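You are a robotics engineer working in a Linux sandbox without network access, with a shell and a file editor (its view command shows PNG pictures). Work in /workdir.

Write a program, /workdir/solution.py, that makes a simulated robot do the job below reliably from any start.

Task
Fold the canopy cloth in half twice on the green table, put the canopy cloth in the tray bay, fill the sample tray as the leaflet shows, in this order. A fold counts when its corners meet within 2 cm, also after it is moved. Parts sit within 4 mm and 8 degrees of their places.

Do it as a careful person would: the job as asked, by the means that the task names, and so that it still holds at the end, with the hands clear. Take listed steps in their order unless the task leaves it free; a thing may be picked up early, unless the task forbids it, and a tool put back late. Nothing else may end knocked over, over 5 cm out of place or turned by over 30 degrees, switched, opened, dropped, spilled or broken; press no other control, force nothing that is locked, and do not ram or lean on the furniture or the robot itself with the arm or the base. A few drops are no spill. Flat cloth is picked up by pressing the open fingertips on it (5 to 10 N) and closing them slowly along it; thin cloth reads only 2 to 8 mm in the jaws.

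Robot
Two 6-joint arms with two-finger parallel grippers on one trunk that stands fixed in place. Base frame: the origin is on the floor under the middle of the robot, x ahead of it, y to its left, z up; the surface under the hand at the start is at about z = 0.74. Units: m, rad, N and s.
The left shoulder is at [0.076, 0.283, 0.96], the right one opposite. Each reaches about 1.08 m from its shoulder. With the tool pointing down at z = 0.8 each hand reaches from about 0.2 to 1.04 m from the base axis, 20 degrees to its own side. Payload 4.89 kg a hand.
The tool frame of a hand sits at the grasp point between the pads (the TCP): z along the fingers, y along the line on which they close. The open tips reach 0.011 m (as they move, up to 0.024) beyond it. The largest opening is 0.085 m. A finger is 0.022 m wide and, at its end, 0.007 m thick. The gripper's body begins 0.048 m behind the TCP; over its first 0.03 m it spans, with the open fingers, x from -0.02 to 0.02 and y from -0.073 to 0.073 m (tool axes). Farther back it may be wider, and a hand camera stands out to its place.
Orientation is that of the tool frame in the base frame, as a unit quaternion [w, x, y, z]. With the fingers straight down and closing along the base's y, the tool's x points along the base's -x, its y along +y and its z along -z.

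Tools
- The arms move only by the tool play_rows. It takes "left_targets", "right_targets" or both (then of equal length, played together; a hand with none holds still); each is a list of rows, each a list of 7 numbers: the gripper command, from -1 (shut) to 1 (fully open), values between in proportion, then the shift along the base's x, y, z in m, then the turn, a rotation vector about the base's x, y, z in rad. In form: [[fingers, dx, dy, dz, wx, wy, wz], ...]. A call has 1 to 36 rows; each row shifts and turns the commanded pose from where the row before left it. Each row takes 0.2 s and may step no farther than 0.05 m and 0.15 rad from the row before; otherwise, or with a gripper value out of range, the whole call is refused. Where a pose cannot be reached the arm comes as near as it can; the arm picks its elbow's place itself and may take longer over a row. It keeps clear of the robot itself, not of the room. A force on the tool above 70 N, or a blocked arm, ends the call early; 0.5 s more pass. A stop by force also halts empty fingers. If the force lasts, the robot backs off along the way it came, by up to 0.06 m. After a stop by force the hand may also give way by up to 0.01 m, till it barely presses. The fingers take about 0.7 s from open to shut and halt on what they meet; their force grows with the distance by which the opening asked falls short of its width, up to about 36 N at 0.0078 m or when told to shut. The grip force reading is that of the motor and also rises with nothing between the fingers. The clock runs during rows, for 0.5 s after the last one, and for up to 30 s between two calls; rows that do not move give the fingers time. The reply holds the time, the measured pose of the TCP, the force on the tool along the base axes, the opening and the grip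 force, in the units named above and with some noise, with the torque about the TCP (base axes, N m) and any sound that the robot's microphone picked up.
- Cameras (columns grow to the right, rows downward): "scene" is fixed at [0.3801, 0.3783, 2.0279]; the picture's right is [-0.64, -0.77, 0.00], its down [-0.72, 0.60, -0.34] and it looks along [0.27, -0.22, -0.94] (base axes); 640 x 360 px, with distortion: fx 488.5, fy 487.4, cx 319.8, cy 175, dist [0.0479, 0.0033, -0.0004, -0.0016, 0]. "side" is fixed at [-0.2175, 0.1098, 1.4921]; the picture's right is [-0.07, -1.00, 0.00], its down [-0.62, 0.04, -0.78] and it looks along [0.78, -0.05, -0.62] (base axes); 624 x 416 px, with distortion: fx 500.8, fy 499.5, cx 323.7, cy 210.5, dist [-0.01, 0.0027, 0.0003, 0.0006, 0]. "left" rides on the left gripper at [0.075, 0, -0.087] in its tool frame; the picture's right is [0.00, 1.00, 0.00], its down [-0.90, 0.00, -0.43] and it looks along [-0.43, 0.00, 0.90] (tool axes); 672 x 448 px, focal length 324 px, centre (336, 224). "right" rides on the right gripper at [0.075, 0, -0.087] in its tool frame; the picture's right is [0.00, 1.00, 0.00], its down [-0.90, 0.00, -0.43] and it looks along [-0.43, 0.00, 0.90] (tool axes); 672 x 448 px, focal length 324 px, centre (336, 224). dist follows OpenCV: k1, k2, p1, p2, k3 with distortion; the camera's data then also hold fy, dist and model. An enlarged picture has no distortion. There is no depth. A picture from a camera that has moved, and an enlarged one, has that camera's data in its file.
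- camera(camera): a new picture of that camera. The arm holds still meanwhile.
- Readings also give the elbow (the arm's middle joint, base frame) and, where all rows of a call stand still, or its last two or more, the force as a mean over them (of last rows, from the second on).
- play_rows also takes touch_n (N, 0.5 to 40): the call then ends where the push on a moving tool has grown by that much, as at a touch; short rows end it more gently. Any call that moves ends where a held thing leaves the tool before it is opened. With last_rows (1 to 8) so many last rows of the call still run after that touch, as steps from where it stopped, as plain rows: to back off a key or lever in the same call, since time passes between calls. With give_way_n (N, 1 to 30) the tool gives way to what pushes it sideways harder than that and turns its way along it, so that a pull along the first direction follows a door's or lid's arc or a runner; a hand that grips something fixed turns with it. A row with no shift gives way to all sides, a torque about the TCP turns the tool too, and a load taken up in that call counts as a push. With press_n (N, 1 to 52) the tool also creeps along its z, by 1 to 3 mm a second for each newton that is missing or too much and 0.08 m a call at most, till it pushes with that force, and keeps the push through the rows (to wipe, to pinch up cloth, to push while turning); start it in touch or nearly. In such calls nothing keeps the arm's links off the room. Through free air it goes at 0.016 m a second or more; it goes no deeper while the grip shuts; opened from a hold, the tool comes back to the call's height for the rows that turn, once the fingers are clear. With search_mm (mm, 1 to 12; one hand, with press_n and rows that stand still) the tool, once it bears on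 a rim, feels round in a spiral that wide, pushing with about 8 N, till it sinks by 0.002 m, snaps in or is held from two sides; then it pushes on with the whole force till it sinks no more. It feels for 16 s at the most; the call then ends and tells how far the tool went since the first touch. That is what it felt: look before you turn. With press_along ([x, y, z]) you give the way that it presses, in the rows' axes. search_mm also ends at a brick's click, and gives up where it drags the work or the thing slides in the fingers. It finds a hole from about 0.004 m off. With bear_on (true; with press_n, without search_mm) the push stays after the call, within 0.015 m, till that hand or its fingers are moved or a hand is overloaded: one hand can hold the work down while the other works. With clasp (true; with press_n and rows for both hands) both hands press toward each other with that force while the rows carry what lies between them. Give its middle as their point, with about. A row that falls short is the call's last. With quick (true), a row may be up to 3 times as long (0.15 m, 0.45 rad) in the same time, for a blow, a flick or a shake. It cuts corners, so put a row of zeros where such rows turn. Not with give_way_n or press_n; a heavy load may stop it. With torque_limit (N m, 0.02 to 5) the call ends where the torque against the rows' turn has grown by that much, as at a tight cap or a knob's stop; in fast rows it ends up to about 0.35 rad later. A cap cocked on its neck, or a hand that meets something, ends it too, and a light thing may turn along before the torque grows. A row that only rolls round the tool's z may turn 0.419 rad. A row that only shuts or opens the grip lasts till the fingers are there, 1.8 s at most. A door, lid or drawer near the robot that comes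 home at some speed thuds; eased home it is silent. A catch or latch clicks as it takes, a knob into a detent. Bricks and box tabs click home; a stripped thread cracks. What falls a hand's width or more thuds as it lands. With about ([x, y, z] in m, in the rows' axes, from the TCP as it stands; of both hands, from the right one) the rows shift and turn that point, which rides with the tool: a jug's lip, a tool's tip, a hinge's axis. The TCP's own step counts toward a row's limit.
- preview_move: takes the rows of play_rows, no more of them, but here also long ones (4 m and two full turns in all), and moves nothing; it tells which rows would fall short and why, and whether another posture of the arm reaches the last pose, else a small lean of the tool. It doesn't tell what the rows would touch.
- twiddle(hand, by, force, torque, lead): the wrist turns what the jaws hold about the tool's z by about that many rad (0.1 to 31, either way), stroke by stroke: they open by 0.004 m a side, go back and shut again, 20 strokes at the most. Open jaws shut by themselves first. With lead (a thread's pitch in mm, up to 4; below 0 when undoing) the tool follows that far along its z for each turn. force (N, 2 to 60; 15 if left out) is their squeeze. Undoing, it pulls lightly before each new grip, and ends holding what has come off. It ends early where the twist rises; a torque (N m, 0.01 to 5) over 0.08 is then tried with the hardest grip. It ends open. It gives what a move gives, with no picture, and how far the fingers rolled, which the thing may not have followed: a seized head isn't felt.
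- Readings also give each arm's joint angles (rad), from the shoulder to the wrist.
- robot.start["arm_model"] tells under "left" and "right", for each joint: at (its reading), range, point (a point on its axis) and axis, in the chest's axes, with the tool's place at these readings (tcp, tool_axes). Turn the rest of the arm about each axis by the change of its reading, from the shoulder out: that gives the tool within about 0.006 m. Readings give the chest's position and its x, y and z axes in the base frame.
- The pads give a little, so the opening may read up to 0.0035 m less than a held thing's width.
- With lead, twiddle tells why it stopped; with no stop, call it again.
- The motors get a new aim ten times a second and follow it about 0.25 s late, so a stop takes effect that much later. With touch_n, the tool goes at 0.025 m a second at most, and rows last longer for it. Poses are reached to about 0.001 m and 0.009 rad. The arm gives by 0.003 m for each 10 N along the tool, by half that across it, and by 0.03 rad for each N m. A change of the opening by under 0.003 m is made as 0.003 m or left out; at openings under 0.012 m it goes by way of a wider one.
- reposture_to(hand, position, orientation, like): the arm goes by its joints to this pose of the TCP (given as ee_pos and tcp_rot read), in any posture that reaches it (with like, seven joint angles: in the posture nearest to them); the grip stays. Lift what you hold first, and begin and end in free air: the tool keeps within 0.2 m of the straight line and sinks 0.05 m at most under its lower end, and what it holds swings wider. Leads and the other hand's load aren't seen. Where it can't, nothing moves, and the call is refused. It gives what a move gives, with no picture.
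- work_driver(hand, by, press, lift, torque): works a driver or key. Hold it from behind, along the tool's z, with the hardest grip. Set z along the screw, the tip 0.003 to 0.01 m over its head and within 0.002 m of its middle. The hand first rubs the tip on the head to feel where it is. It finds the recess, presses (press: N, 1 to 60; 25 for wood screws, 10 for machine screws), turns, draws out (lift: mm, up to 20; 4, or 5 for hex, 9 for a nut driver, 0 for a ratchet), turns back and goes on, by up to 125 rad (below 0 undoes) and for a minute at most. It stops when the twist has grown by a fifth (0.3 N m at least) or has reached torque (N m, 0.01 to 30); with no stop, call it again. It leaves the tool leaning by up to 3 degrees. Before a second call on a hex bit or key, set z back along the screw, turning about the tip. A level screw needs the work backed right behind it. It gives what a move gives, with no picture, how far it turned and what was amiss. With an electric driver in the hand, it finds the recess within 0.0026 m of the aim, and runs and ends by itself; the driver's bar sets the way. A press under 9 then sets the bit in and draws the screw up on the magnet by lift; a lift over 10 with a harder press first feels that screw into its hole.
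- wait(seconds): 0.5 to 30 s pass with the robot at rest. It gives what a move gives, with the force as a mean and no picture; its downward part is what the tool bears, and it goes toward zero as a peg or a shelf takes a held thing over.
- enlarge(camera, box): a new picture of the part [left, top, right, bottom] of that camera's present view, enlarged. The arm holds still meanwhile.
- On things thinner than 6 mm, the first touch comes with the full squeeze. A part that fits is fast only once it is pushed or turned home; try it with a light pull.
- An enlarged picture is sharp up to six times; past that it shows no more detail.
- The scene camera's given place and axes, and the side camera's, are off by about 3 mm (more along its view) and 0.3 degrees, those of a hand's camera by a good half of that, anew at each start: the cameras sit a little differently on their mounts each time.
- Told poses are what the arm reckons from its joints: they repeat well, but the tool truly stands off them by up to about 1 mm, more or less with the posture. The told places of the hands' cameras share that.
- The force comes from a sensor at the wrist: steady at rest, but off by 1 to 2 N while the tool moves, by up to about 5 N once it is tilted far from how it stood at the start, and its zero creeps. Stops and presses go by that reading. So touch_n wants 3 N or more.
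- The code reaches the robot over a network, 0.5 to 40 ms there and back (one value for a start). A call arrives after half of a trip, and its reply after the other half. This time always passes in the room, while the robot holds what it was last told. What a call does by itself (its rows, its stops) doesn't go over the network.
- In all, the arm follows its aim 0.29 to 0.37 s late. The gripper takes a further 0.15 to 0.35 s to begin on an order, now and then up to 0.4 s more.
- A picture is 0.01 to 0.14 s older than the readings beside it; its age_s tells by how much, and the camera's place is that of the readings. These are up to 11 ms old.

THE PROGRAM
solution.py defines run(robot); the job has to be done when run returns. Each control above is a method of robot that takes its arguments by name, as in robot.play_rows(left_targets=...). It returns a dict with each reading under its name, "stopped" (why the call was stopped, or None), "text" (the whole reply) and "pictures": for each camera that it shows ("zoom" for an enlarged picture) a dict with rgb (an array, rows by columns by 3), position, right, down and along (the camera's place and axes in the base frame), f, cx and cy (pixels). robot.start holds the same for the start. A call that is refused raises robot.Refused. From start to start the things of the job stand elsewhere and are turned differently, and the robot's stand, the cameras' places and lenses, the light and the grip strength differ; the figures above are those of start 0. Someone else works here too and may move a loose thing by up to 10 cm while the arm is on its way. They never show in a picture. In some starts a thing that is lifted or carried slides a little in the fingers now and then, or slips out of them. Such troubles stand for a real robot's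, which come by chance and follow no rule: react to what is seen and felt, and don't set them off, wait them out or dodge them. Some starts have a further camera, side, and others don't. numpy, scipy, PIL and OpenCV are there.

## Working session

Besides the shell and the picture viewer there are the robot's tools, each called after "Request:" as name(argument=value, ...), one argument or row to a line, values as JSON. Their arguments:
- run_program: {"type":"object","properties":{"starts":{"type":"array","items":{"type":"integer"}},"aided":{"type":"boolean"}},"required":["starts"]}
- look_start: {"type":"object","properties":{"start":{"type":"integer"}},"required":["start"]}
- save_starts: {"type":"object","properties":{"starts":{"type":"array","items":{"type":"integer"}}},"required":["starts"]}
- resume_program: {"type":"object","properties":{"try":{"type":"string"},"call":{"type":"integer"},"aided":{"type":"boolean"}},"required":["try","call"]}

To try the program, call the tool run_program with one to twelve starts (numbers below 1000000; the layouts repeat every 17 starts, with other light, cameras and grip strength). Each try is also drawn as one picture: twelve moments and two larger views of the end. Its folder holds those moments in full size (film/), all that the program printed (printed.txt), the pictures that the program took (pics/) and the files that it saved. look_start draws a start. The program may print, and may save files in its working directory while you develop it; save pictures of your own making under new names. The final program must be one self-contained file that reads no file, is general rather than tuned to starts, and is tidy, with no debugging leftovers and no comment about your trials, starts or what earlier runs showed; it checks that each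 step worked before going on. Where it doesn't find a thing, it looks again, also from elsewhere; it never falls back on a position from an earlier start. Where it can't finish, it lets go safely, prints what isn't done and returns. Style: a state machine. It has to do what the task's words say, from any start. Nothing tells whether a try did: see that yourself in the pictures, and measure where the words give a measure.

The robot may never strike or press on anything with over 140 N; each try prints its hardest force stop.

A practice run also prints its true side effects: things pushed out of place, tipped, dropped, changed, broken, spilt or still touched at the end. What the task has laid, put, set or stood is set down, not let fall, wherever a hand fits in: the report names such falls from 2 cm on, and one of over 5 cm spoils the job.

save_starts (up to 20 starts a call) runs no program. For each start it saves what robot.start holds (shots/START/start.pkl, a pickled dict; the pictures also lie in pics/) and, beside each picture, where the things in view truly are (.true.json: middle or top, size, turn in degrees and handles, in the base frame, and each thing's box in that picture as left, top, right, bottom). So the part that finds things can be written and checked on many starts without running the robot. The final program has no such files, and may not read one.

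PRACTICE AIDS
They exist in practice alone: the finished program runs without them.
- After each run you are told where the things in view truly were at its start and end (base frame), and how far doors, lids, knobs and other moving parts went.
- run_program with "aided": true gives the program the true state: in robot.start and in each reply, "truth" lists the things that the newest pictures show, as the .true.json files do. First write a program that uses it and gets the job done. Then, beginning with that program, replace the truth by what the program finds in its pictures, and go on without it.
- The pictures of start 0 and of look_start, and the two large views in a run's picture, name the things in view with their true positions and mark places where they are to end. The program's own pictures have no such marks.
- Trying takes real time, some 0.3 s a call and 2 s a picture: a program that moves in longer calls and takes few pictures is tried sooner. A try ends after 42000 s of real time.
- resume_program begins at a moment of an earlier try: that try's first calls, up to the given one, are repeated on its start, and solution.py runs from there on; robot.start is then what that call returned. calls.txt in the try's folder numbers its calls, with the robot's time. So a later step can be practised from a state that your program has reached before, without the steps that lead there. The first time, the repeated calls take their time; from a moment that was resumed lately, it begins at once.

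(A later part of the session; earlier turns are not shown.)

```bash
cd /workdir && ls && cat build.sh && cat src/dbg.py && wc -l src/*.py
```

```text
__pycache__
build.sh
crn.py
curl.py
dev.py
ed.py
eh.py
eh2.py
f1.py
f1b.py
fake.py
fake2.py
fake3.py
flat.py
flat2.py
flip.py
gal.py
hist.py
kite.py
lib0.py
mf.py
mont.py
moved.py
nn.sh
notch.py
notch2.py
notches.py
nt2.py
nt3.py
packs.py
pair.py
pdata.py
pics
pk.py
pkv.py
rem.py
res.py
runs
sc.py
sd.py
sh2.py
sheet.py
shots
sk.py
snaps.py
solution.py
src
src_020
src_021
src_022
src_024
src_028
src_029
src_030a
src_030b
src_031
src_037
src_038
src_039
src_042
src_043
src_047
src_052
src_055
src_056
src_059
st.py
start0
steps.py
strips.py
sw.py
t10.py
t11.py
t12.py
t13.py
t14.py
t15.py
t16.py
t17.py
t18.py
t19.py
t2.py
t20.py
t21.py
t22.py
t23.py
t24.py
t25.py
t26.py
t27.py
t28.py
t29.py
t3.py
t30.py
t31.py
t32.py
t4.py
t40.py
t41.py
t42.py
t43.py
t5.py
t53.py
t55.py
t56.py
t57.py
t58.py
t6.py
t60.py
t61.py
t62.py
t63.py
t64.py
t65.py
t66.py
t67.py
t7.py
t70.py
t71.py
t8.py
t9.py
t_scene.py
tab.py
tmp
tr2.py
tr3.py
tr4.py
vis.py
vw.py
#!/bin/bash
# build.sh a b c -> solution.py ; stdin appended if "-" is given
cd /workdir/src; cat "$@" > /workdir/solution.py; python3 -m py_compile /workdir/solution.py

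import pickle, os, traceback
np.set_printoptions(precision=3, suppress=True, linewidth=200)
def start_no():
    try: return int(os.getcwd().split('start')[-1].split('_')[0].split('/')[0])
    except ValueError: return 0
PlainRig = Rig
class Rig(PlainRig):
    def __init__(s, robot):
        PlainRig.__init__(s, robot); s.T = {}; s.n = 0; s.log = []; s.notes = open('notes.txt', 'w')
        for t in robot.start.get('truth') or []: s.T[t['name']] = t
        for h in HANDS: s.jaws[h] = s.width(h)
    def note(s, *a):
        print(s.n, round(s.last['time']), *a, file=s.notes, flush=True)
    def view(s, camera, box=None):
        v = PlainRig.view(s, camera, box)
        d = dict(v.__dict__); d['rgb'] = cv2.imencode('.png', v.rgb)[1]; d['free'] = cv2.imencode('.png', v.free)[1]
        T = {k: {a: (s.frame.from_base(b) if a in ('centre', 'top', 'own_corners') else b) for a, b in t.items()} for k, t in s.T.items()}
        pickle.dump((d, T, s.frame.yaw, {h: (s.pose(h).p, s.pose(h).yaw, s.pose(h).lean, s.width(h)) for h in HANDS}), open('view_%03d_%s.pkl' % (s.n, camera), 'wb'))
        return v
    def call(s, c, **k):
        r = PlainRig.call(s, c, **k); s.n += 1
        for t in r.get('truth') or []: s.T[t['name']] = t
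        if c == 'play_rows':
            s.note(' '.join('%s %s F%s w%.1f' % (h[0], (s.tip(h) * 1000).round(), s.force(h).round(), s.width(h) * 1000) for h in HANDS if h + '_targets' in k), [x for x in k if 'targets' not in x])
            for l in r['text'].split('\n'):
                if not l.startswith(('time', 'left_', 'right_', 'chest', 'left joints', 'right joints')) and 'as much as was asked' not in l: s.note('  !', l[:200])
        return r
    def corners(s):
        return s.frame.from_base(s.T['canopy cloth']['own_corners']) if 'canopy cloth' in s.T else None
    def cloth(s):
        if 'canopy cloth' not in s.T: return ''
        c = s.T['canopy cloth']; C = s.corners(); D = np.sort(np.linalg.norm(C[:, None] - C, axis=-1)[np.triu_indices(4, 1)])
        return '%s top%d pairs%s' % ((C * 1000).round().astype(int).tolist(), (c['top_z'] - .74) * 1000, (D[[0, 1, 5]] * 1000).round().astype(int).tolist())
    def snap(s, sh, tag):
        s.note('SNAP', tag, s.cloth(), *(('area%.2f' % (sh.area / SIDE ** 2), 'sides', (sh.sides() * 1000).round(), 'flaws', (sh.flaws() * 1000).round() if sh.area > .84 * SIDE ** 2 else '') if sh.found else ()))
        pickle.dump((sh.__dict__ | {'grid': sh.grid.__dict__, 'stripes': sh.stripes.astype(np.float16), 'depth': None}, s.corners()), open('snap_%03d_%s.pkl' % (s.n, tag), 'wb'))
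PlainFolder = Folder
class Folder(PlainFolder):
    def _centred(s, grip, sheet, view):
        pose = grip.pose; q = PlainFolder._centred(s, grip, sheet, view); s.rig.note('CENTRE', ((q.p - pose.p) * 1000).round(1), 'lean', q.lean, s.rig.cloth()); return q
    def corner_height(s, sheet, k):
        z = PlainFolder.corner_height(s, sheet, k); C = s.rig.corners()
        t = 0 if C is None else C[np.linalg.norm(C[:, :2] - sheet.corners()[k], axis=1).argmin(), 2]
        s.rig.note('HEIGHT', k, '%.1f %.1f' % (z * 1000, t * 1000)); s.rig.log.append('h%d=%.1f(%.0f)' % (k, z * 1000, t * 1000)); return z
    def pinch(s, grips, **k):
        ok = PlainFolder.pinch(s, grips, **k)
        for h in grips if s.rig.T else (): s.rig.view(h)
        s.rig.note('PINCHED', s.rig.cloth()); return ok
    def _lay_poses(s, hand, x, scale):
        r = PlainFolder._lay_poses(s, hand, x, scale); s.rig.note('LAY', hand, r and [p.lean for p in r[3:]]); return r
class Smoother(Smoother):
    def _sweep(s, xy, way, first, last, lean, force):
        s.rig.note('SWEEP', 'brush' if lean else 'stretch', first); super()._sweep(xy, way, first, last, lean, force)
PlainScooper = Scooper
class Scooper(PlainScooper):
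    def spied(s, method, *a):
        rig = s.rig; play = rig.play; rig.note('FRONT', s.front, s.depth, s.overhang(a[0]), a[0].slant())
        def spy(rows, **k):
            ok = play(rows, **k); h = list(rows)[0]
            if rig.jaws[h] < 0.03 and len(rows) == 1 and rig.T: rig.view(h); rig.note('   ', rig.cloth())
            return ok
        rig.play = spy
        try: return method(s, *a)
        finally: del rig.play
    def stow(s, *a): return s.spied(PlainScooper.stow, *a)
    def fold(s, *a): return s.spied(PlainScooper.fold, *a)
PlainFiller = Filler
SCORE = [0]; _fitted, _examine = Part.fitted, Part.examine
def fitted(s, *a):
    r = _fitted(s, *a); SCORE[0] = r[1]; return r
def examine(s, *a):
    SCORE[0] = _examine(s, *a); return SCORE[0]
Part.fitted, Part.examine = fitted, examine
import time
class Planner(Planner):
    def move(s, part):
        t = time.process_time(); m = super().move(part)
        s.rig.note('PLAN', part.name, '%.1fs' % (time.process_time() - t), *((np.array(m.start), np.array(m.end[:2]), 'seat' if m.seats else m.goal.foot, 'tilt%d' % np.degrees(m.goal.tilt())) if m else ('NONE',))); return m
    def way(s, part, move):
        t = time.process_time(); w = super().way(part, move)
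        s.rig.note('WAY', '%.1fs' % (time.process_time() - t), len(w), (np.array([p.p for p in w[::max(1, len(w) // 7)]]) * 1000).round().astype(int).tolist()); return w
class Filler(PlainFiller):
    def truth(s, part):
        t = s.rig.T.get(part.name.replace(' ', ' sample '))
        return (s.rig.frame.from_base(t['centre']), np.radians(t['yaw']) - s.rig.frame.yaw, t['tilt']) if t else (np.zeros(3), 0, 0)
    def err(s, part):
        c, yaw, tilt = s.truth(part)
        if part.foot is None: return 'none'
        return '%s%s%s' % (((part.placed([0, 0, part.kind.height / 2]) - c) * 1000).round(1), '' if part.turn is None else ' turn%d' % np.degrees(wrap(part.turn - yaw, part.kind.period)), ' tilt%d/%d' % (np.degrees(part.tilt()), tilt) if tilt or part.tilt() else '')
    def note_places(s):
        c = s.rig.blocks.get('cloth'); PlainFiller.note_places(s)
        if c: s.rig.blocks['cloth'] = c
    def sight(s, part, grip):
        ok = PlainFiller.sight(s, part, grip); s.rig.note('SIGHT', part.name, ok, '%.2f' % SCORE[0], s.err(part), (part.foot * 1000).round()); return ok
    def examine(s, part):
        ok = PlainFiller.examine(s, part); s.rig.note('EXAMINE', part.name, ok, '%.2f' % SCORE[0], s.err(part), (part.foot * 1000).round(), part.axes[:, 2]); return ok
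    def pick(s, part, grip):
        ok = PlainFiller.pick(s, part, grip); s.rig.note('PICK', part.name, ok, 'w%.1f' % (s.rig.width('right') * 1000)); return ok
    def see_tray(s, *a, **k):
        ok = PlainFiller.see_tray(s, *a, **k); t = s.rig.T.get('sample tray', {'centre': np.zeros(3)})
        s.rig.note('TRAY', ok, (s.tray.frame.origin * 1000).round(1), round(np.degrees(s.tray.frame.yaw), 2), 'true', (s.rig.frame.from_base(t['centre']) * 1000).round(1)); return ok
    def insert(s, move, *a):
        part = [p for p in s.parts if p.name == move.goal.name][0]
        s.rig.note('HELD', part.name, s.err(part))
        ok = PlainFiller.insert(s, move, *a); s.rig.note('INSERT', part.name, ok, ((s.rig.pose('right').p - move.end.on(move.goal).p) * 1000).round(1)); return ok
plain_end = strip_end
def strip_end(view, frame, side):
    f = plain_end(view, frame, side); print('END', ((f.origin - frame.origin) * 1000).round(), (f.origin * 1000).round(), round(f.yaw, 2), file=open('end.txt', 'a')); return f
def run_no():
    try: return int(os.getcwd().split('/')[-1][:3])
    except ValueError: return 0
def resumed(robot):
    J = DJob(robot); rig = J.rig
    rig.call('camera', camera='scene'); t = rig.T['green table']; yaw = np.radians(t['yaw'])
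    rig.frame = Frame(t['top'], wrap(yaw + np.pi * (np.array(t['top'][:2]) @ left_of(toward(yaw)) < 0)))
    J.tray.frame = Frame([0.225, -0.118, 0], 0)
    rig.blocks.update({'table': Block((0, 0), TABLE, 0.0), 'parts': Block((0.475, 0.0), (0.26, 0.66), 0.08), 'tray': J.tray.block()})
    t = rig.T.get('leaflet'); rig.blocks['leaflet'] = Leaflet(Frame(at(rig.frame.from_base(t['centre']) - [0, 0.0965, 0], 0), np.radians(t['yaw']) - rig.frame.yaw)) if t else Leaflet(Frame([0.12, 0.095, 0], 0))
    if rig.corners() is None: rig.view('left')
    J.cloth_place = rig.corners().mean(0)[:2]
    return J
LIMIT = 2200
FORCE = {}
class DJob(Job):
    def corners_meet(s, slack):
        s.hist.append('B' + ','.join('%.1f' % (s.sheet.bluntness(k) * 1000) for k in s.free_corners)); return Job.corners_meet(s, slack) and not (s.now == FORCE.get(start_no(), os.environ.get('UNDO')) and not s.tries['undo'])
    def track_tray(s, view):
        ok = Job.track_tray(s, view); s.rig.note('TRACK', ok, (s.tray.frame.origin * 1000).round(1), round(np.degrees(s.tray.frame.yaw), 2)); return ok
    def see_cloth(s, *a):
        ok = Job.see_cloth(s, *a); s.rig.snap(s.sheet, s.before + '-' + s.now)
        if ok: s.hist.append('%.2f' % (s.sheet.area / SIDE ** 2) + ('/' + ','.join('%d' % round(f * 1000) + 'n' * bool(s.sheet.notch(k) > .0045) + 'b' * bool(s.sheet.bluntness(k) > .0095 > f) for k, f in enumerate(s.sheet.flaws())) if s.sheet.area > .84 * SIDE ** 2 else ''))
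        if s.now not in ('inspect_flat',) and s.rig.cloth(): s.hist.append(s.rig.cloth().split('pairs')[1].replace(' ', ''))
        return ok
    def run(s, state=None, stop=()):
        state = state or s.find_work_place; s.hist = []; s.now = ''
        try:
            while state and state.__name__ not in stop:
                s.before, s.now = s.now, state.__name__; s.rig.note('STATE', s.now, s.rig.mounts if s.before == 'calibrate' else '')
                if s.now not in ('inspect_flat', 'inspect_strip', 'inspect_edge', 'inspect_packet', 'inspect_bay', 'find_work_place', 'find_front', 'find_tray', 'calibrate', 'spread'): s.hist.append({'bring_to_edge': 'e ', 'smooth': s.due and 'erbo'[s.due[0][0]] + str(s.due[0][1]), 'centre': 'c ', 'square_up': 'SQ%d' % (s.skew() * 1000 if s.now == 'square_up' else 0), 'turn_over': 'FLIP', 'choose_fold': '', 'sight_part': '.', 'pick_part': 'p', 'seat_part': 'S', 'set_part_down': 'A', 'next_part': '', 'carry_part': '', 'check_seat': '', 'count_part': '|', 'examine_part': 'E', 'release_part': '!', 'lose_track': '?'}.get(s.now, ' ' + s.now + ' '))
                state = state(); s.hist += s.rig.log; s.rig.log = []
                if state in (s.spread, s.turn_over) and s.rig.last['time'] > LIMIT: s.hist.append('TIMEOUT'); break
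                if s.now == 'survey': s.rig.note('SURVEY', *[p.name + ' ' + s.filler.err(p) + ';' for p in s.filler.parts if not p.seated])
                if s.now == 'spread': s.hist.append('s' if s.spreader.slid else 'P%d' % len(s.spreader.known) if s.spreader.laid else 'miss')
        except Exception: print(traceback.format_exc()[-900:])
        print(' '.join(''.join(h if len(h) < 2 and h != 's' else ' ' + h + ' ' for h in s.hist).split())); state is None and s.report()
def run(robot):
    DJob(robot).run()
   492 src/a_base.py
   261 src/b_scene.py
   223 src/c_sheet.py
   780 src/d_cloth.py
   148 src/dbg.py
   326 src/e_parts.py
   396 src/f_fill.py
   479 src/g_job.py
    12 src/x_bias.py
    37 src/x_carry.py
     2 src/x_cloth.py
    17 src/x_drop.py
    47 src/x_exp.py
    39 src/x_exp38.py
    31 src/x_exp44.py
    14 src/x_exp45.py
    26 src/x_exp48.py
    22 src/x_exp53.py
     4 src/x_exp54.py
    10 src/x_look.py
     9 src/x_parts.py
    73 src/x_pinch.py
     2 src/x_res.py
    21 src/x_spread.py
  3471 total
```

```bash
cd /workdir && cat src/g_job.py
```

```text
# ---------------------------------------------------------------- the job

class Job:
    """The state machine: each state does one step, checks it and returns the next state."""

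    OVERVIEW = (121, 0, 551, 287)

    def __init__(self, robot):
        self.rig = Rig(robot)
        self.tray = Tray()
        self.spreader = Spreader(self.rig, self.tray)
        self.smoother = Smoother(self.rig, self.tray)
        self.folder = Folder(self.rig, self.tray)
        self.scooper = Scooper(self.rig, self.tray)
        self.filler = Filler(self.rig, self.tray)
        self.part, self.move = self.filler.parts[0], None
        self.sheet = self.way = self.at_edge = None
        self.turn = 0.0
        self.cloth_place = np.array([-0.06, -0.13])
        self.remedies = ((self.smoother.ease_out, 0.0065), (self.smoother.stretch_out, 0.0085),
                         (self.smoother.brush_out, 0.0095), (self.smoother.pat_out, 0.0065))
        self.due, self.treated, self.skews = [], collections.Counter(), []
        self.free_corners = []
        self.folded = self.in_bay = False
        self.tray_seen = True
        self.tries = collections.Counter()
        self.resume = self.reason = None

    def run(self):
        state = self.find_work_place
        while state:
            try:
                state = state()
            except Exception as error:
                self.reason = f"the step {state.__name__} failed ({error})"
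                state = self.recover if self.resume and not self.spent("recover", 6) else None
        self.report()

    def spent(self, step, most):
        """Counts a try at this step; True once there have been too many."""
        self.tries[step] += 1
        return self.tries[step] > most

    def give_up(self, reason):
        self.reason = reason
        return self.finish

    # -- the work place

    def find_work_place(self):
        rig = self.rig
        views = [View(rig.robot.start["pictures"]["scene"], rig.frame)]
        frame = find_table(views)
        if frame is None:
            rig.move({hand: [rig.pose(hand).moved(0.15 * UP)] for hand in HANDS})
            frame = find_table([rig.view(camera) for camera in rig.robot.start["pictures"]])
        if frame is None:
            self.reason = "the green table was not found"
            return None
        rig.frame = frame
        rig.blocks["table"] = Block((0, 0), TABLE, 0.0)
        rig.blocks["parts"] = Block((0.475, 0.0), (0.26, 0.66), 0.08)
        rig.move({hand: [rig.pose(hand).moved(max(0.32 - rig.pose(hand).p[2], 0) * UP)] for hand in HANDS})
        return self.find_front

    def fit_frame(self, target, distance):
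        """Looks at the table there and sets the frame by those of its edges that show; False if none does."""
        rig = self.rig
        rig.make_way("left", rig.facing("left", at(target, 0), distance, np.pi / 2), JAW_MAX)
        error = table_error(rig.view("left"))
        if error:
            rig.frame = Frame(rig.frame.to_base(error.origin), rig.frame.yaw + error.yaw)
        return bool(error)

    def find_front(self):
        self.resume = self.find_front
        if any(self.fit_frame((x, FRONT + 0.065), 0.35) for x in (0.0, -0.15, 0.15)):
            return self.find_tray
        return self.give_up("the table's front edge was not found")

    def find_tray(self):
        rig, self.resume = self.rig, self.find_tray
        for target in ((0.1, -0.08), (0.25, -0.12), (-0.1, -0.1)):
            self.fit_frame(target, 0.62)
            view = rig.view("left")
            leaflet = Leaflet.search(view)
            if leaflet and self.tray.search(view):
                rig.blocks["leaflet"] = leaflet
                return self.calibrate
        return self.give_up("the sample tray and its leaflet were not found")

    def calibrate(self):
        """Finds how each hand's camera sits on its mount, from pictures of the sockets from several sides."""
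        rig = self.rig
        for hand in HANDS:
            target, views = self.tray.place([0.0, -0.085], PLATE), []
            for turn, distance in ((-1.2, 0.42), (-1.2, 0.24), (0.0, 0.24), (1.2, 0.24)):
                rig.make_way(hand, rig.facing(hand, target, distance, rig.bearing(hand, target) + turn), JAW_MAX)
                views.append(rig.view(hand))
            error = self.tray.calibrate(views)
            if error is None:
                return self.give_up("the sockets did not show clearly") if self.spent("calibrate", 2) else self.find_tray
            rig.mounts[hand] += error
        rig.blocks["tray"] = self.tray.block()
        return self.inspect_flat

    def track_tray(self, view):
        """Brings the tray's place up to date; False if the view does not show it."""
        found = self.tray.follow(view, (0.008, 0.004, 0.002)) or self.tray.search(view)
        self.rig.blocks["tray"] = self.tray.block()
        return found

    def see_tray(self, hand):
        """Looks at the tray, from farther off if need be; False if it is not found."""
        rig = self.rig
        for distance in (0.35, 0.6):
            rig.make_way(hand, rig.facing(hand, self.tray.place([0.0, -0.06]), distance), JAW_MAX)
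            if self.track_tray(rig.view(hand)):
                return True
        return False

    # -- the cloth

    def see_cloth(self, distance=0.6, hand="left"):
        """Looks at the cloth from over it, from elsewhere if need be; False if it is not found."""
        rig = self.rig
        places = [self.cloth_place, (-0.05, -0.15), (0.2, -0.1), (-0.3, -0.1)]
        for _ in range(6):
            if not places:
                break
            place = places.pop(0)
            rig.make_way(hand, rig.facing(hand, at(place, 0), distance, np.pi / 2), JAW_MAX)
            view = rig.view(hand, self.OVERVIEW)
            if distance >= 0.6 and view.shows(self.tray.place([0.0, -0.085])):
                self.track_tray(view)
            self.sheet = Sheet(view, place, 0.28, self.tray)
            if self.sheet.found:
                self.cloth_place = self.sheet.middle
                if self.sheet.whole or norm(self.sheet.middle - place) < 0.01 and distance >= 0.6:
                    return True
                places.insert(0, self.sheet.middle)
            distance = 0.6
        return self.sheet.found

    def inspect_flat(self):
        self.resume, self.folded = self.inspect_flat, False
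        if not self.see_cloth():
            return self.give_up("the cloth was not found")
        sheet = self.sheet
        if not sheet.open or self.spreader.slid:
            return self.spread
        flaws = sheet.flaws()
        if flaws.max() > 0.04 and not self.spreader.stalled:
            return self.spread
        if not self.folder.in_place(sheet):
            return self.centre
        self.due = [(step, k) for step, (_, least) in enumerate(self.remedies) for k, flaw in enumerate(flaws)
                    if step >= self.treated[k] and flaw > least and self.may_yield(k, flaw)]
        if self.due:
            return self.smooth
        if not self.clean_diagonals():
            return self.turn_over
        if not sheet.measures(SIDE, SIDE, 0.02):
            return self.spread
        return self.square_up if abs(self.skew()) > 0.005 and len(self.skews) < 3 else self.choose_fold

    def may_yield(self, k, flaw):
        """No remedy helps a corner that is tucked under, or a sharp pleat that shortens its edge only a little."""
        tucked = flaw > 0.022 and self.treated[k]
        pleated = flaw < 0.01 and self.sheet.notch(k) > 0.007
        return not tucked and not pleated

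    def leeway(self):
        """The factor on what is put up with in the flat cloth; it grows each time the cloth has to be turned over."""
        return 1 + 0.04 * self.tries["turn over"]

    def clean_diagonals(self):
        """The pairs of opposite corners without a pleat, the best first; none unless all corners are spread."""
        sheet, flaws = self.sheet, self.sheet.flaws()
        if any(max(flaws[k] / 0.0105, sheet.bluntness(k) / 0.0095) > self.leeway() for k in range(4)):
            return []
        faults = {pair: max(max(flaws[k] / 0.008, sheet.notch(k) / 0.0045) for k in pair) for pair in ((1, 3), (0, 2))}
        return [pair for pair in sorted(faults, key=faults.get) if faults[pair] < self.leeway()]

    def skew(self):
        """The skew that the cloth will have once it is lifted, when part of what was pulled out of it springs back."""
        return self.sheet.skew() + np.clip(0.35 * sum(self.skews[:1]), -0.008, 0.008)

    def laid_anew(self):
        self.treated, self.skews = collections.Counter(), []

    def spread(self):
        place = None if self.spent("spread", 240) else self.spreader.advance(self.sheet)
        if place is None:
            return self.give_up("the cloth could not be spread out")
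        self.laid_anew()
        self.cloth_place = place
        return self.inspect_flat

    def centre(self):
        self.treated["slides"] += 1
        if self.treated["slides"] > 5 or not self.folder.centre(self.sheet):
            return self.spread
        self.cloth_place = self.rig.tip("left")[:2]
        return self.inspect_flat

    def smooth(self):
        step, corner = self.due[0]
        self.remedies[step][0](self.sheet, corner)
        self.treated[corner] = step + 1
        return self.inspect_flat

    def square_up(self):
        self.skews.append(self.skew())
        self.smoother.square_up(self.sheet, self.skews[-1])
        return self.inspect_flat

    def turn_over(self):
        """Brings what is tucked under to the top: the longer part is folded under, and its corners are spread next."""
        if not self.folder.grips(self.sheet, Folder.UNEVEN):
            return self.centre
        if self.spent("turn over", 30):
            return self.give_up("the cloth could not be laid flat")
        if not self.folder.fold(self.sheet, Folder.NEAR_UNDER, Folder.UNEVEN) or not self.see_cloth():
            return self.inspect_flat
        self.spreader.unfold(self.sheet)
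        return self.spread

    def choose_fold(self):
        """Two opposite corners must lie flat: one ends on top of the packet, and the second fold sweeps over the other."""
        for pair in self.clean_diagonals():
            (low, top), (high, _) = sorted((self.folder.corner_height(self.sheet, k), k) for k in pair)
            if max(low / 0.0055, high / 0.0085) < self.leeway():
                self.way, self.free_corners = (Folder.FAR_UNDER, [0, 1]) if top >= 2 else (Folder.NEAR_UNDER, [2, 3])
                self.turn = np.pi / 2 if top in (0, 3) else -np.pi / 2
                self.scooper.side = 1 if top % 2 else -1
                return self.fold_once
        return self.turn_over

    def fold_once(self):
        if self.spent("fold", 30):
            return self.give_up("the cloth could not be folded")
        self.laid_anew()
        if not self.folder.fold(self.sheet, self.way):
            return self.inspect_flat
        self.spreader.forget()
        self.cloth_place = np.array([self.folder.right_edge() - 0.14, -0.235])
        return self.inspect_strip

    def inspect_strip(self):
        if not self.see_cloth(0.45) or not self.sheet.measures(SIDE, SIDE / 2, 0.018):
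            return self.inspect_flat
        if not self.corners_meet(0.01):
            return self.undo_fold
        self.scooper.choose_place(self.scooper.fold_place(), self.sheet.sides()[[0, 2]].mean())
        self.at_edge = self.fold_again
        return self.bring_to_edge

    def corners_meet(self, slack):
        return max(self.sheet.bluntness(k) for k in self.free_corners) < slack + 0.001 * max(self.tries["undo"] - 2, 0)

    def undo_fold(self):
        self.tries["undo"] += 1
        self.spreader.peel_next(self.sheet.corners()[self.free_corners])
        self.folded = False
        return self.spread

    def bring_to_edge(self):
        if self.spent("edge", 60) or not self.scooper.swing(self.sheet, self.turn):
            return self.give_up("the cloth could not be brought to the table's edge")
        self.cloth_place = self.scooper.goal()
        return self.inspect_edge

    def measure_edge(self):
        self.scooper.choose_place(self.scooper.x, self.scooper.depth)
        return self.inspect_edge

    def inspect_edge(self):
        if not self.see_cloth(0.2 + 1.07 * self.scooper.depth):
            return self.inspect_flat
        if norm(self.sheet.middle - self.scooper.goal()) < 0.04:
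            self.turn = 0.0
        return self.at_edge if self.scooper.in_place(self.sheet) else self.bring_to_edge

    def fold_again(self):
        if self.spent("fold", 30):
            return self.give_up("the cloth could not be folded a second time")
        if not self.scooper.fold(self.sheet):
            return self.measure_edge
        self.cloth_place = np.array([self.scooper.x, -0.26])
        return self.inspect_packet

    def inspect_packet(self):
        if not self.see_cloth(0.35):
            return self.inspect_flat
        if self.sheet.measures(SIDE / 2, SIDE, 0.025):
            return self.inspect_edge
        return self.pat_packet if self.sheet.measures(SIDE / 2, SIDE / 2, 0.025) else self.inspect_flat

    def pat_packet(self):
        self.free_corners = [2 if self.scooper.side > 0 else 3]
        self.smoother.pat_packet(self.sheet, *self.free_corners)
        if not self.see_cloth(0.35):
            return self.inspect_flat
        self.folded = self.sheet.measures(SIDE / 2, SIDE / 2, 0.015) and self.corners_meet(0.007)
        if not self.folded:
            return self.undo_fold
        self.scooper.choose_place(min(self.scooper.right_edge() - 0.08, 0.0), self.sheet.sides()[[1, 3]].mean())
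        self.turn, self.at_edge = np.pi, self.stow
        return self.bring_to_edge

    def stow(self):
        if self.spent("stow", 10):
            return self.give_up("the cloth could not be put in the bay")
        if not self.see_tray(self.scooper.carrier()):
            return self.give_up("the sample tray was not found again")
        if not self.scooper.stow(self.sheet):
            return self.measure_edge
        self.cloth_place, self.free_corners = self.tray.place(BAY)[:2], [0 if self.scooper.side > 0 else 1]
        return self.inspect_bay

    def inspect_bay(self):
        hand = self.scooper.carrier()
        self.see_tray(hand)
        if not self.see_cloth(0.35, hand) or not self.sheet.measures(SIDE / 2, SIDE / 2, 0.03):
            return self.inspect_flat
        if self.sheet.bluntness(*self.free_corners) > 0.005 and not self.treated["pats"]:
            return self.pat_in_bay
        corners = self.tray.frame.from_base([at(xy, 0) for xy in self.sheet.corners()])
        self.folded = self.sheet.measures(SIDE / 2 + 0.004, SIDE / 2 + 0.004, 0.013) and self.corners_meet(0.009)
        self.in_bay = self.folded and inside(corners, BAY_SIZE + 0.02, BAY).all()
        return self.survey if self.in_bay else self.undo_fold

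    def pat_in_bay(self):
        self.treated["pats"] += 1
        self.smoother.pat_in_bay(self.scooper.carrier(), self.sheet, *self.free_corners)
        return self.inspect_bay

    # -- the parts

    def survey(self):
        """Finds the loose parts; after the first time it looks over the tray and the rest of the table too."""
        rig, filler, again = self.rig, self.filler, self.spent("survey", 1)
        self.resume = self.lose_track
        rig.make_way("right", rig.pose("right"))
        views = filler.survey([(0.45, 0.14), (0.45, -0.08), (0.45, -0.29)])
        if again:
            views += filler.survey([(0.2, -0.25), (0.2, -0.05), (-0.03, -0.17)])
            any(filler.see_tray(view, afresh=True) for view in views[3:])
        find_parts(filler.parts, views, self.tray, [rig.blocks["leaflet"]])
        filler.note_places()
        return self.next_part

    def next_part(self):
        part = self.part = next((part for part in self.filler.parts if not part.seated), None)
        if part is None:
            return self.finish
        if self.spent(part.name, 10):
            return self.give_up(f"the {part.name} and the parts after it are not in the tray")
        if part.foot is None:
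            return self.survey
        return self.examine_part if part.doubtful else self.sight_part

    def lose_track(self):
        self.part.doubtful = True
        return self.survey

    def sight_part(self):
        filler, part = self.filler, self.part
        self.move = filler.planner.move(part)
        for _ in range(2):
            seen_from = self.move
            if seen_from is None or not filler.sight(part, seen_from.start):
                return self.lose_track
            if filler.crowded(part) and not self.spent(f"crowded {part.name}", 1):
                return self.survey
            self.move = filler.planner.move(part)
            if self.move and abs(wrap(self.move.start.yaw - seen_from.start.yaw)) < 0.3:
                break
        return self.pick_part

    def examine_part(self):
        filler, part, spot = self.filler, self.part, self.part.middle()
        if not filler.examine(part):
            part.not_at.append(spot)
            return self.lose_track
        part.doubtful = False
        if filler.is_home(part):
            return self.count_part
        self.move = filler.planner.move(part)
        return self.pick_part

    def pick_part(self):
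        if self.move is None:
            return self.lose_track
        if self.filler.pick(self.part, self.move.start):
            return self.carry_part
        return self.release_part

    def carry_part(self):
        if self.filler.carry(self.part, self.move):
            return self.seat_part if self.move.seats else self.set_part_down
        if self.filler.holds(self.move.end) and not self.spent(f"stopped {self.part.name}", 2):
            return self.carry_part
        return self.release_part

    def release_part(self):
        self.filler.release(self.move.start)
        return self.lose_track

    def set_part_down(self):
        self.part.doubtful = not self.part.upright()
        self.filler.lower(self.move)
        self.filler.let_go(self.move.end)
        self.part.take_pose(self.move.goal)
        return self.next_part if self.tray_seen else self.survey

    def seat_part(self):
        filler, part, move, before = self.filler, self.part, self.move, self.tray.frame
        part.foot = move.goal.foot + self.rig.pose("right").p - move.end.on(move.goal).p
        self.tray_seen = filler.see_tray(self.rig.view("right")) or self.spent(f"tray for {part.name}", 1)
        end = move.end._replace(yaw=move.end.yaw + wrap(self.tray.frame.yaw - before.yaw))
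        self.move = move._replace(end=end, goal=filler.planner.home(part))
        if self.tray_seen and filler.insert(self.move, 0.0017 if self.tries[f"insert {part.name}"] % 2 else 0.001):
            filler.let_go(end)
            return self.check_seat
        self.tries[f"insert {part.name}"] += 1
        aside = filler.holds(end) and filler.planner.aside(part, self.move)
        self.move = aside or self.move
        return self.carry_part if aside else self.release_part

    def check_seat(self):
        filler, part = self.filler, self.part
        part.take_pose(self.move.goal)
        shown = filler.sight(part, self.move.end)
        filler.see_tray(filler.wide)
        may_lean_unseen = part.kind in (KINDS["runner"], KINDS["ferrule"])
        return self.count_part if shown and filler.is_home(part) and not may_lean_unseen else self.examine_part

    def count_part(self):
        self.part.seated = True
        self.tray.open.discard(self.part.socket)
        self.filler.note_places()
        return self.next_part

    # -- the end

    def free_hands(self):
        """Sets down what a hand may still hold, and draws both hands up."""
        rig = self.rig
        for hand in HANDS:
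            if rig.width(hand) > rig.jaws[hand] + (0.004 if rig.jaws[hand] else 0.0006):
                rig.go(hand, rig.pose(hand).moved(-(rig.tip(hand)[2] + 0.005) * UP), touch_n=4)
                rig.set_jaws({hand: max(rig.width(hand) + 0.009, 0.025)})
            if rig.tip(hand)[2] < 0.1:
                rig.go(hand, rig.pose(hand).moved(0.1 * UP), speed=0.08)

    def recover(self):
        """After a refused call or another fault, the job goes on from a new look."""
        self.free_hands()
        self.spreader.forget()
        return self.resume if self.tries["recover"] < 5 else self.finish

    def finish(self):
        self.resume = self.finish
        self.free_hands()
        self.rig.move({hand: [self.rig.rest(hand)] for hand in HANDS})

    def report(self):
        steps = [("fold the cloth in half twice", self.folded), ("put the cloth in the tray bay", self.in_bay)]
        steps += [(f"set the {part.name} in its socket", part.seated) for part in self.filler.parts]
        undone = [step for step, done in steps if not done]
        print(f"Stopped, as {self.reason}. Not done: {'; '.join(undone)}." if undone else "All steps are done.")


def run(robot):
    Job(robot).run()
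```

```bash
cd /workdir && cat src/x_cloth.py && sed -i 's/^LIMIT = 2200/LIMIT = 2400/' src/dbg.py && ./build.sh a_base.py b_scene.py c_sheet.py d_cloth.py e_parts.py f_fill.py g_job.py dbg.py x_cloth.py
```

```text
def run(robot):
    DJob(robot).run(stop=("survey",))
```

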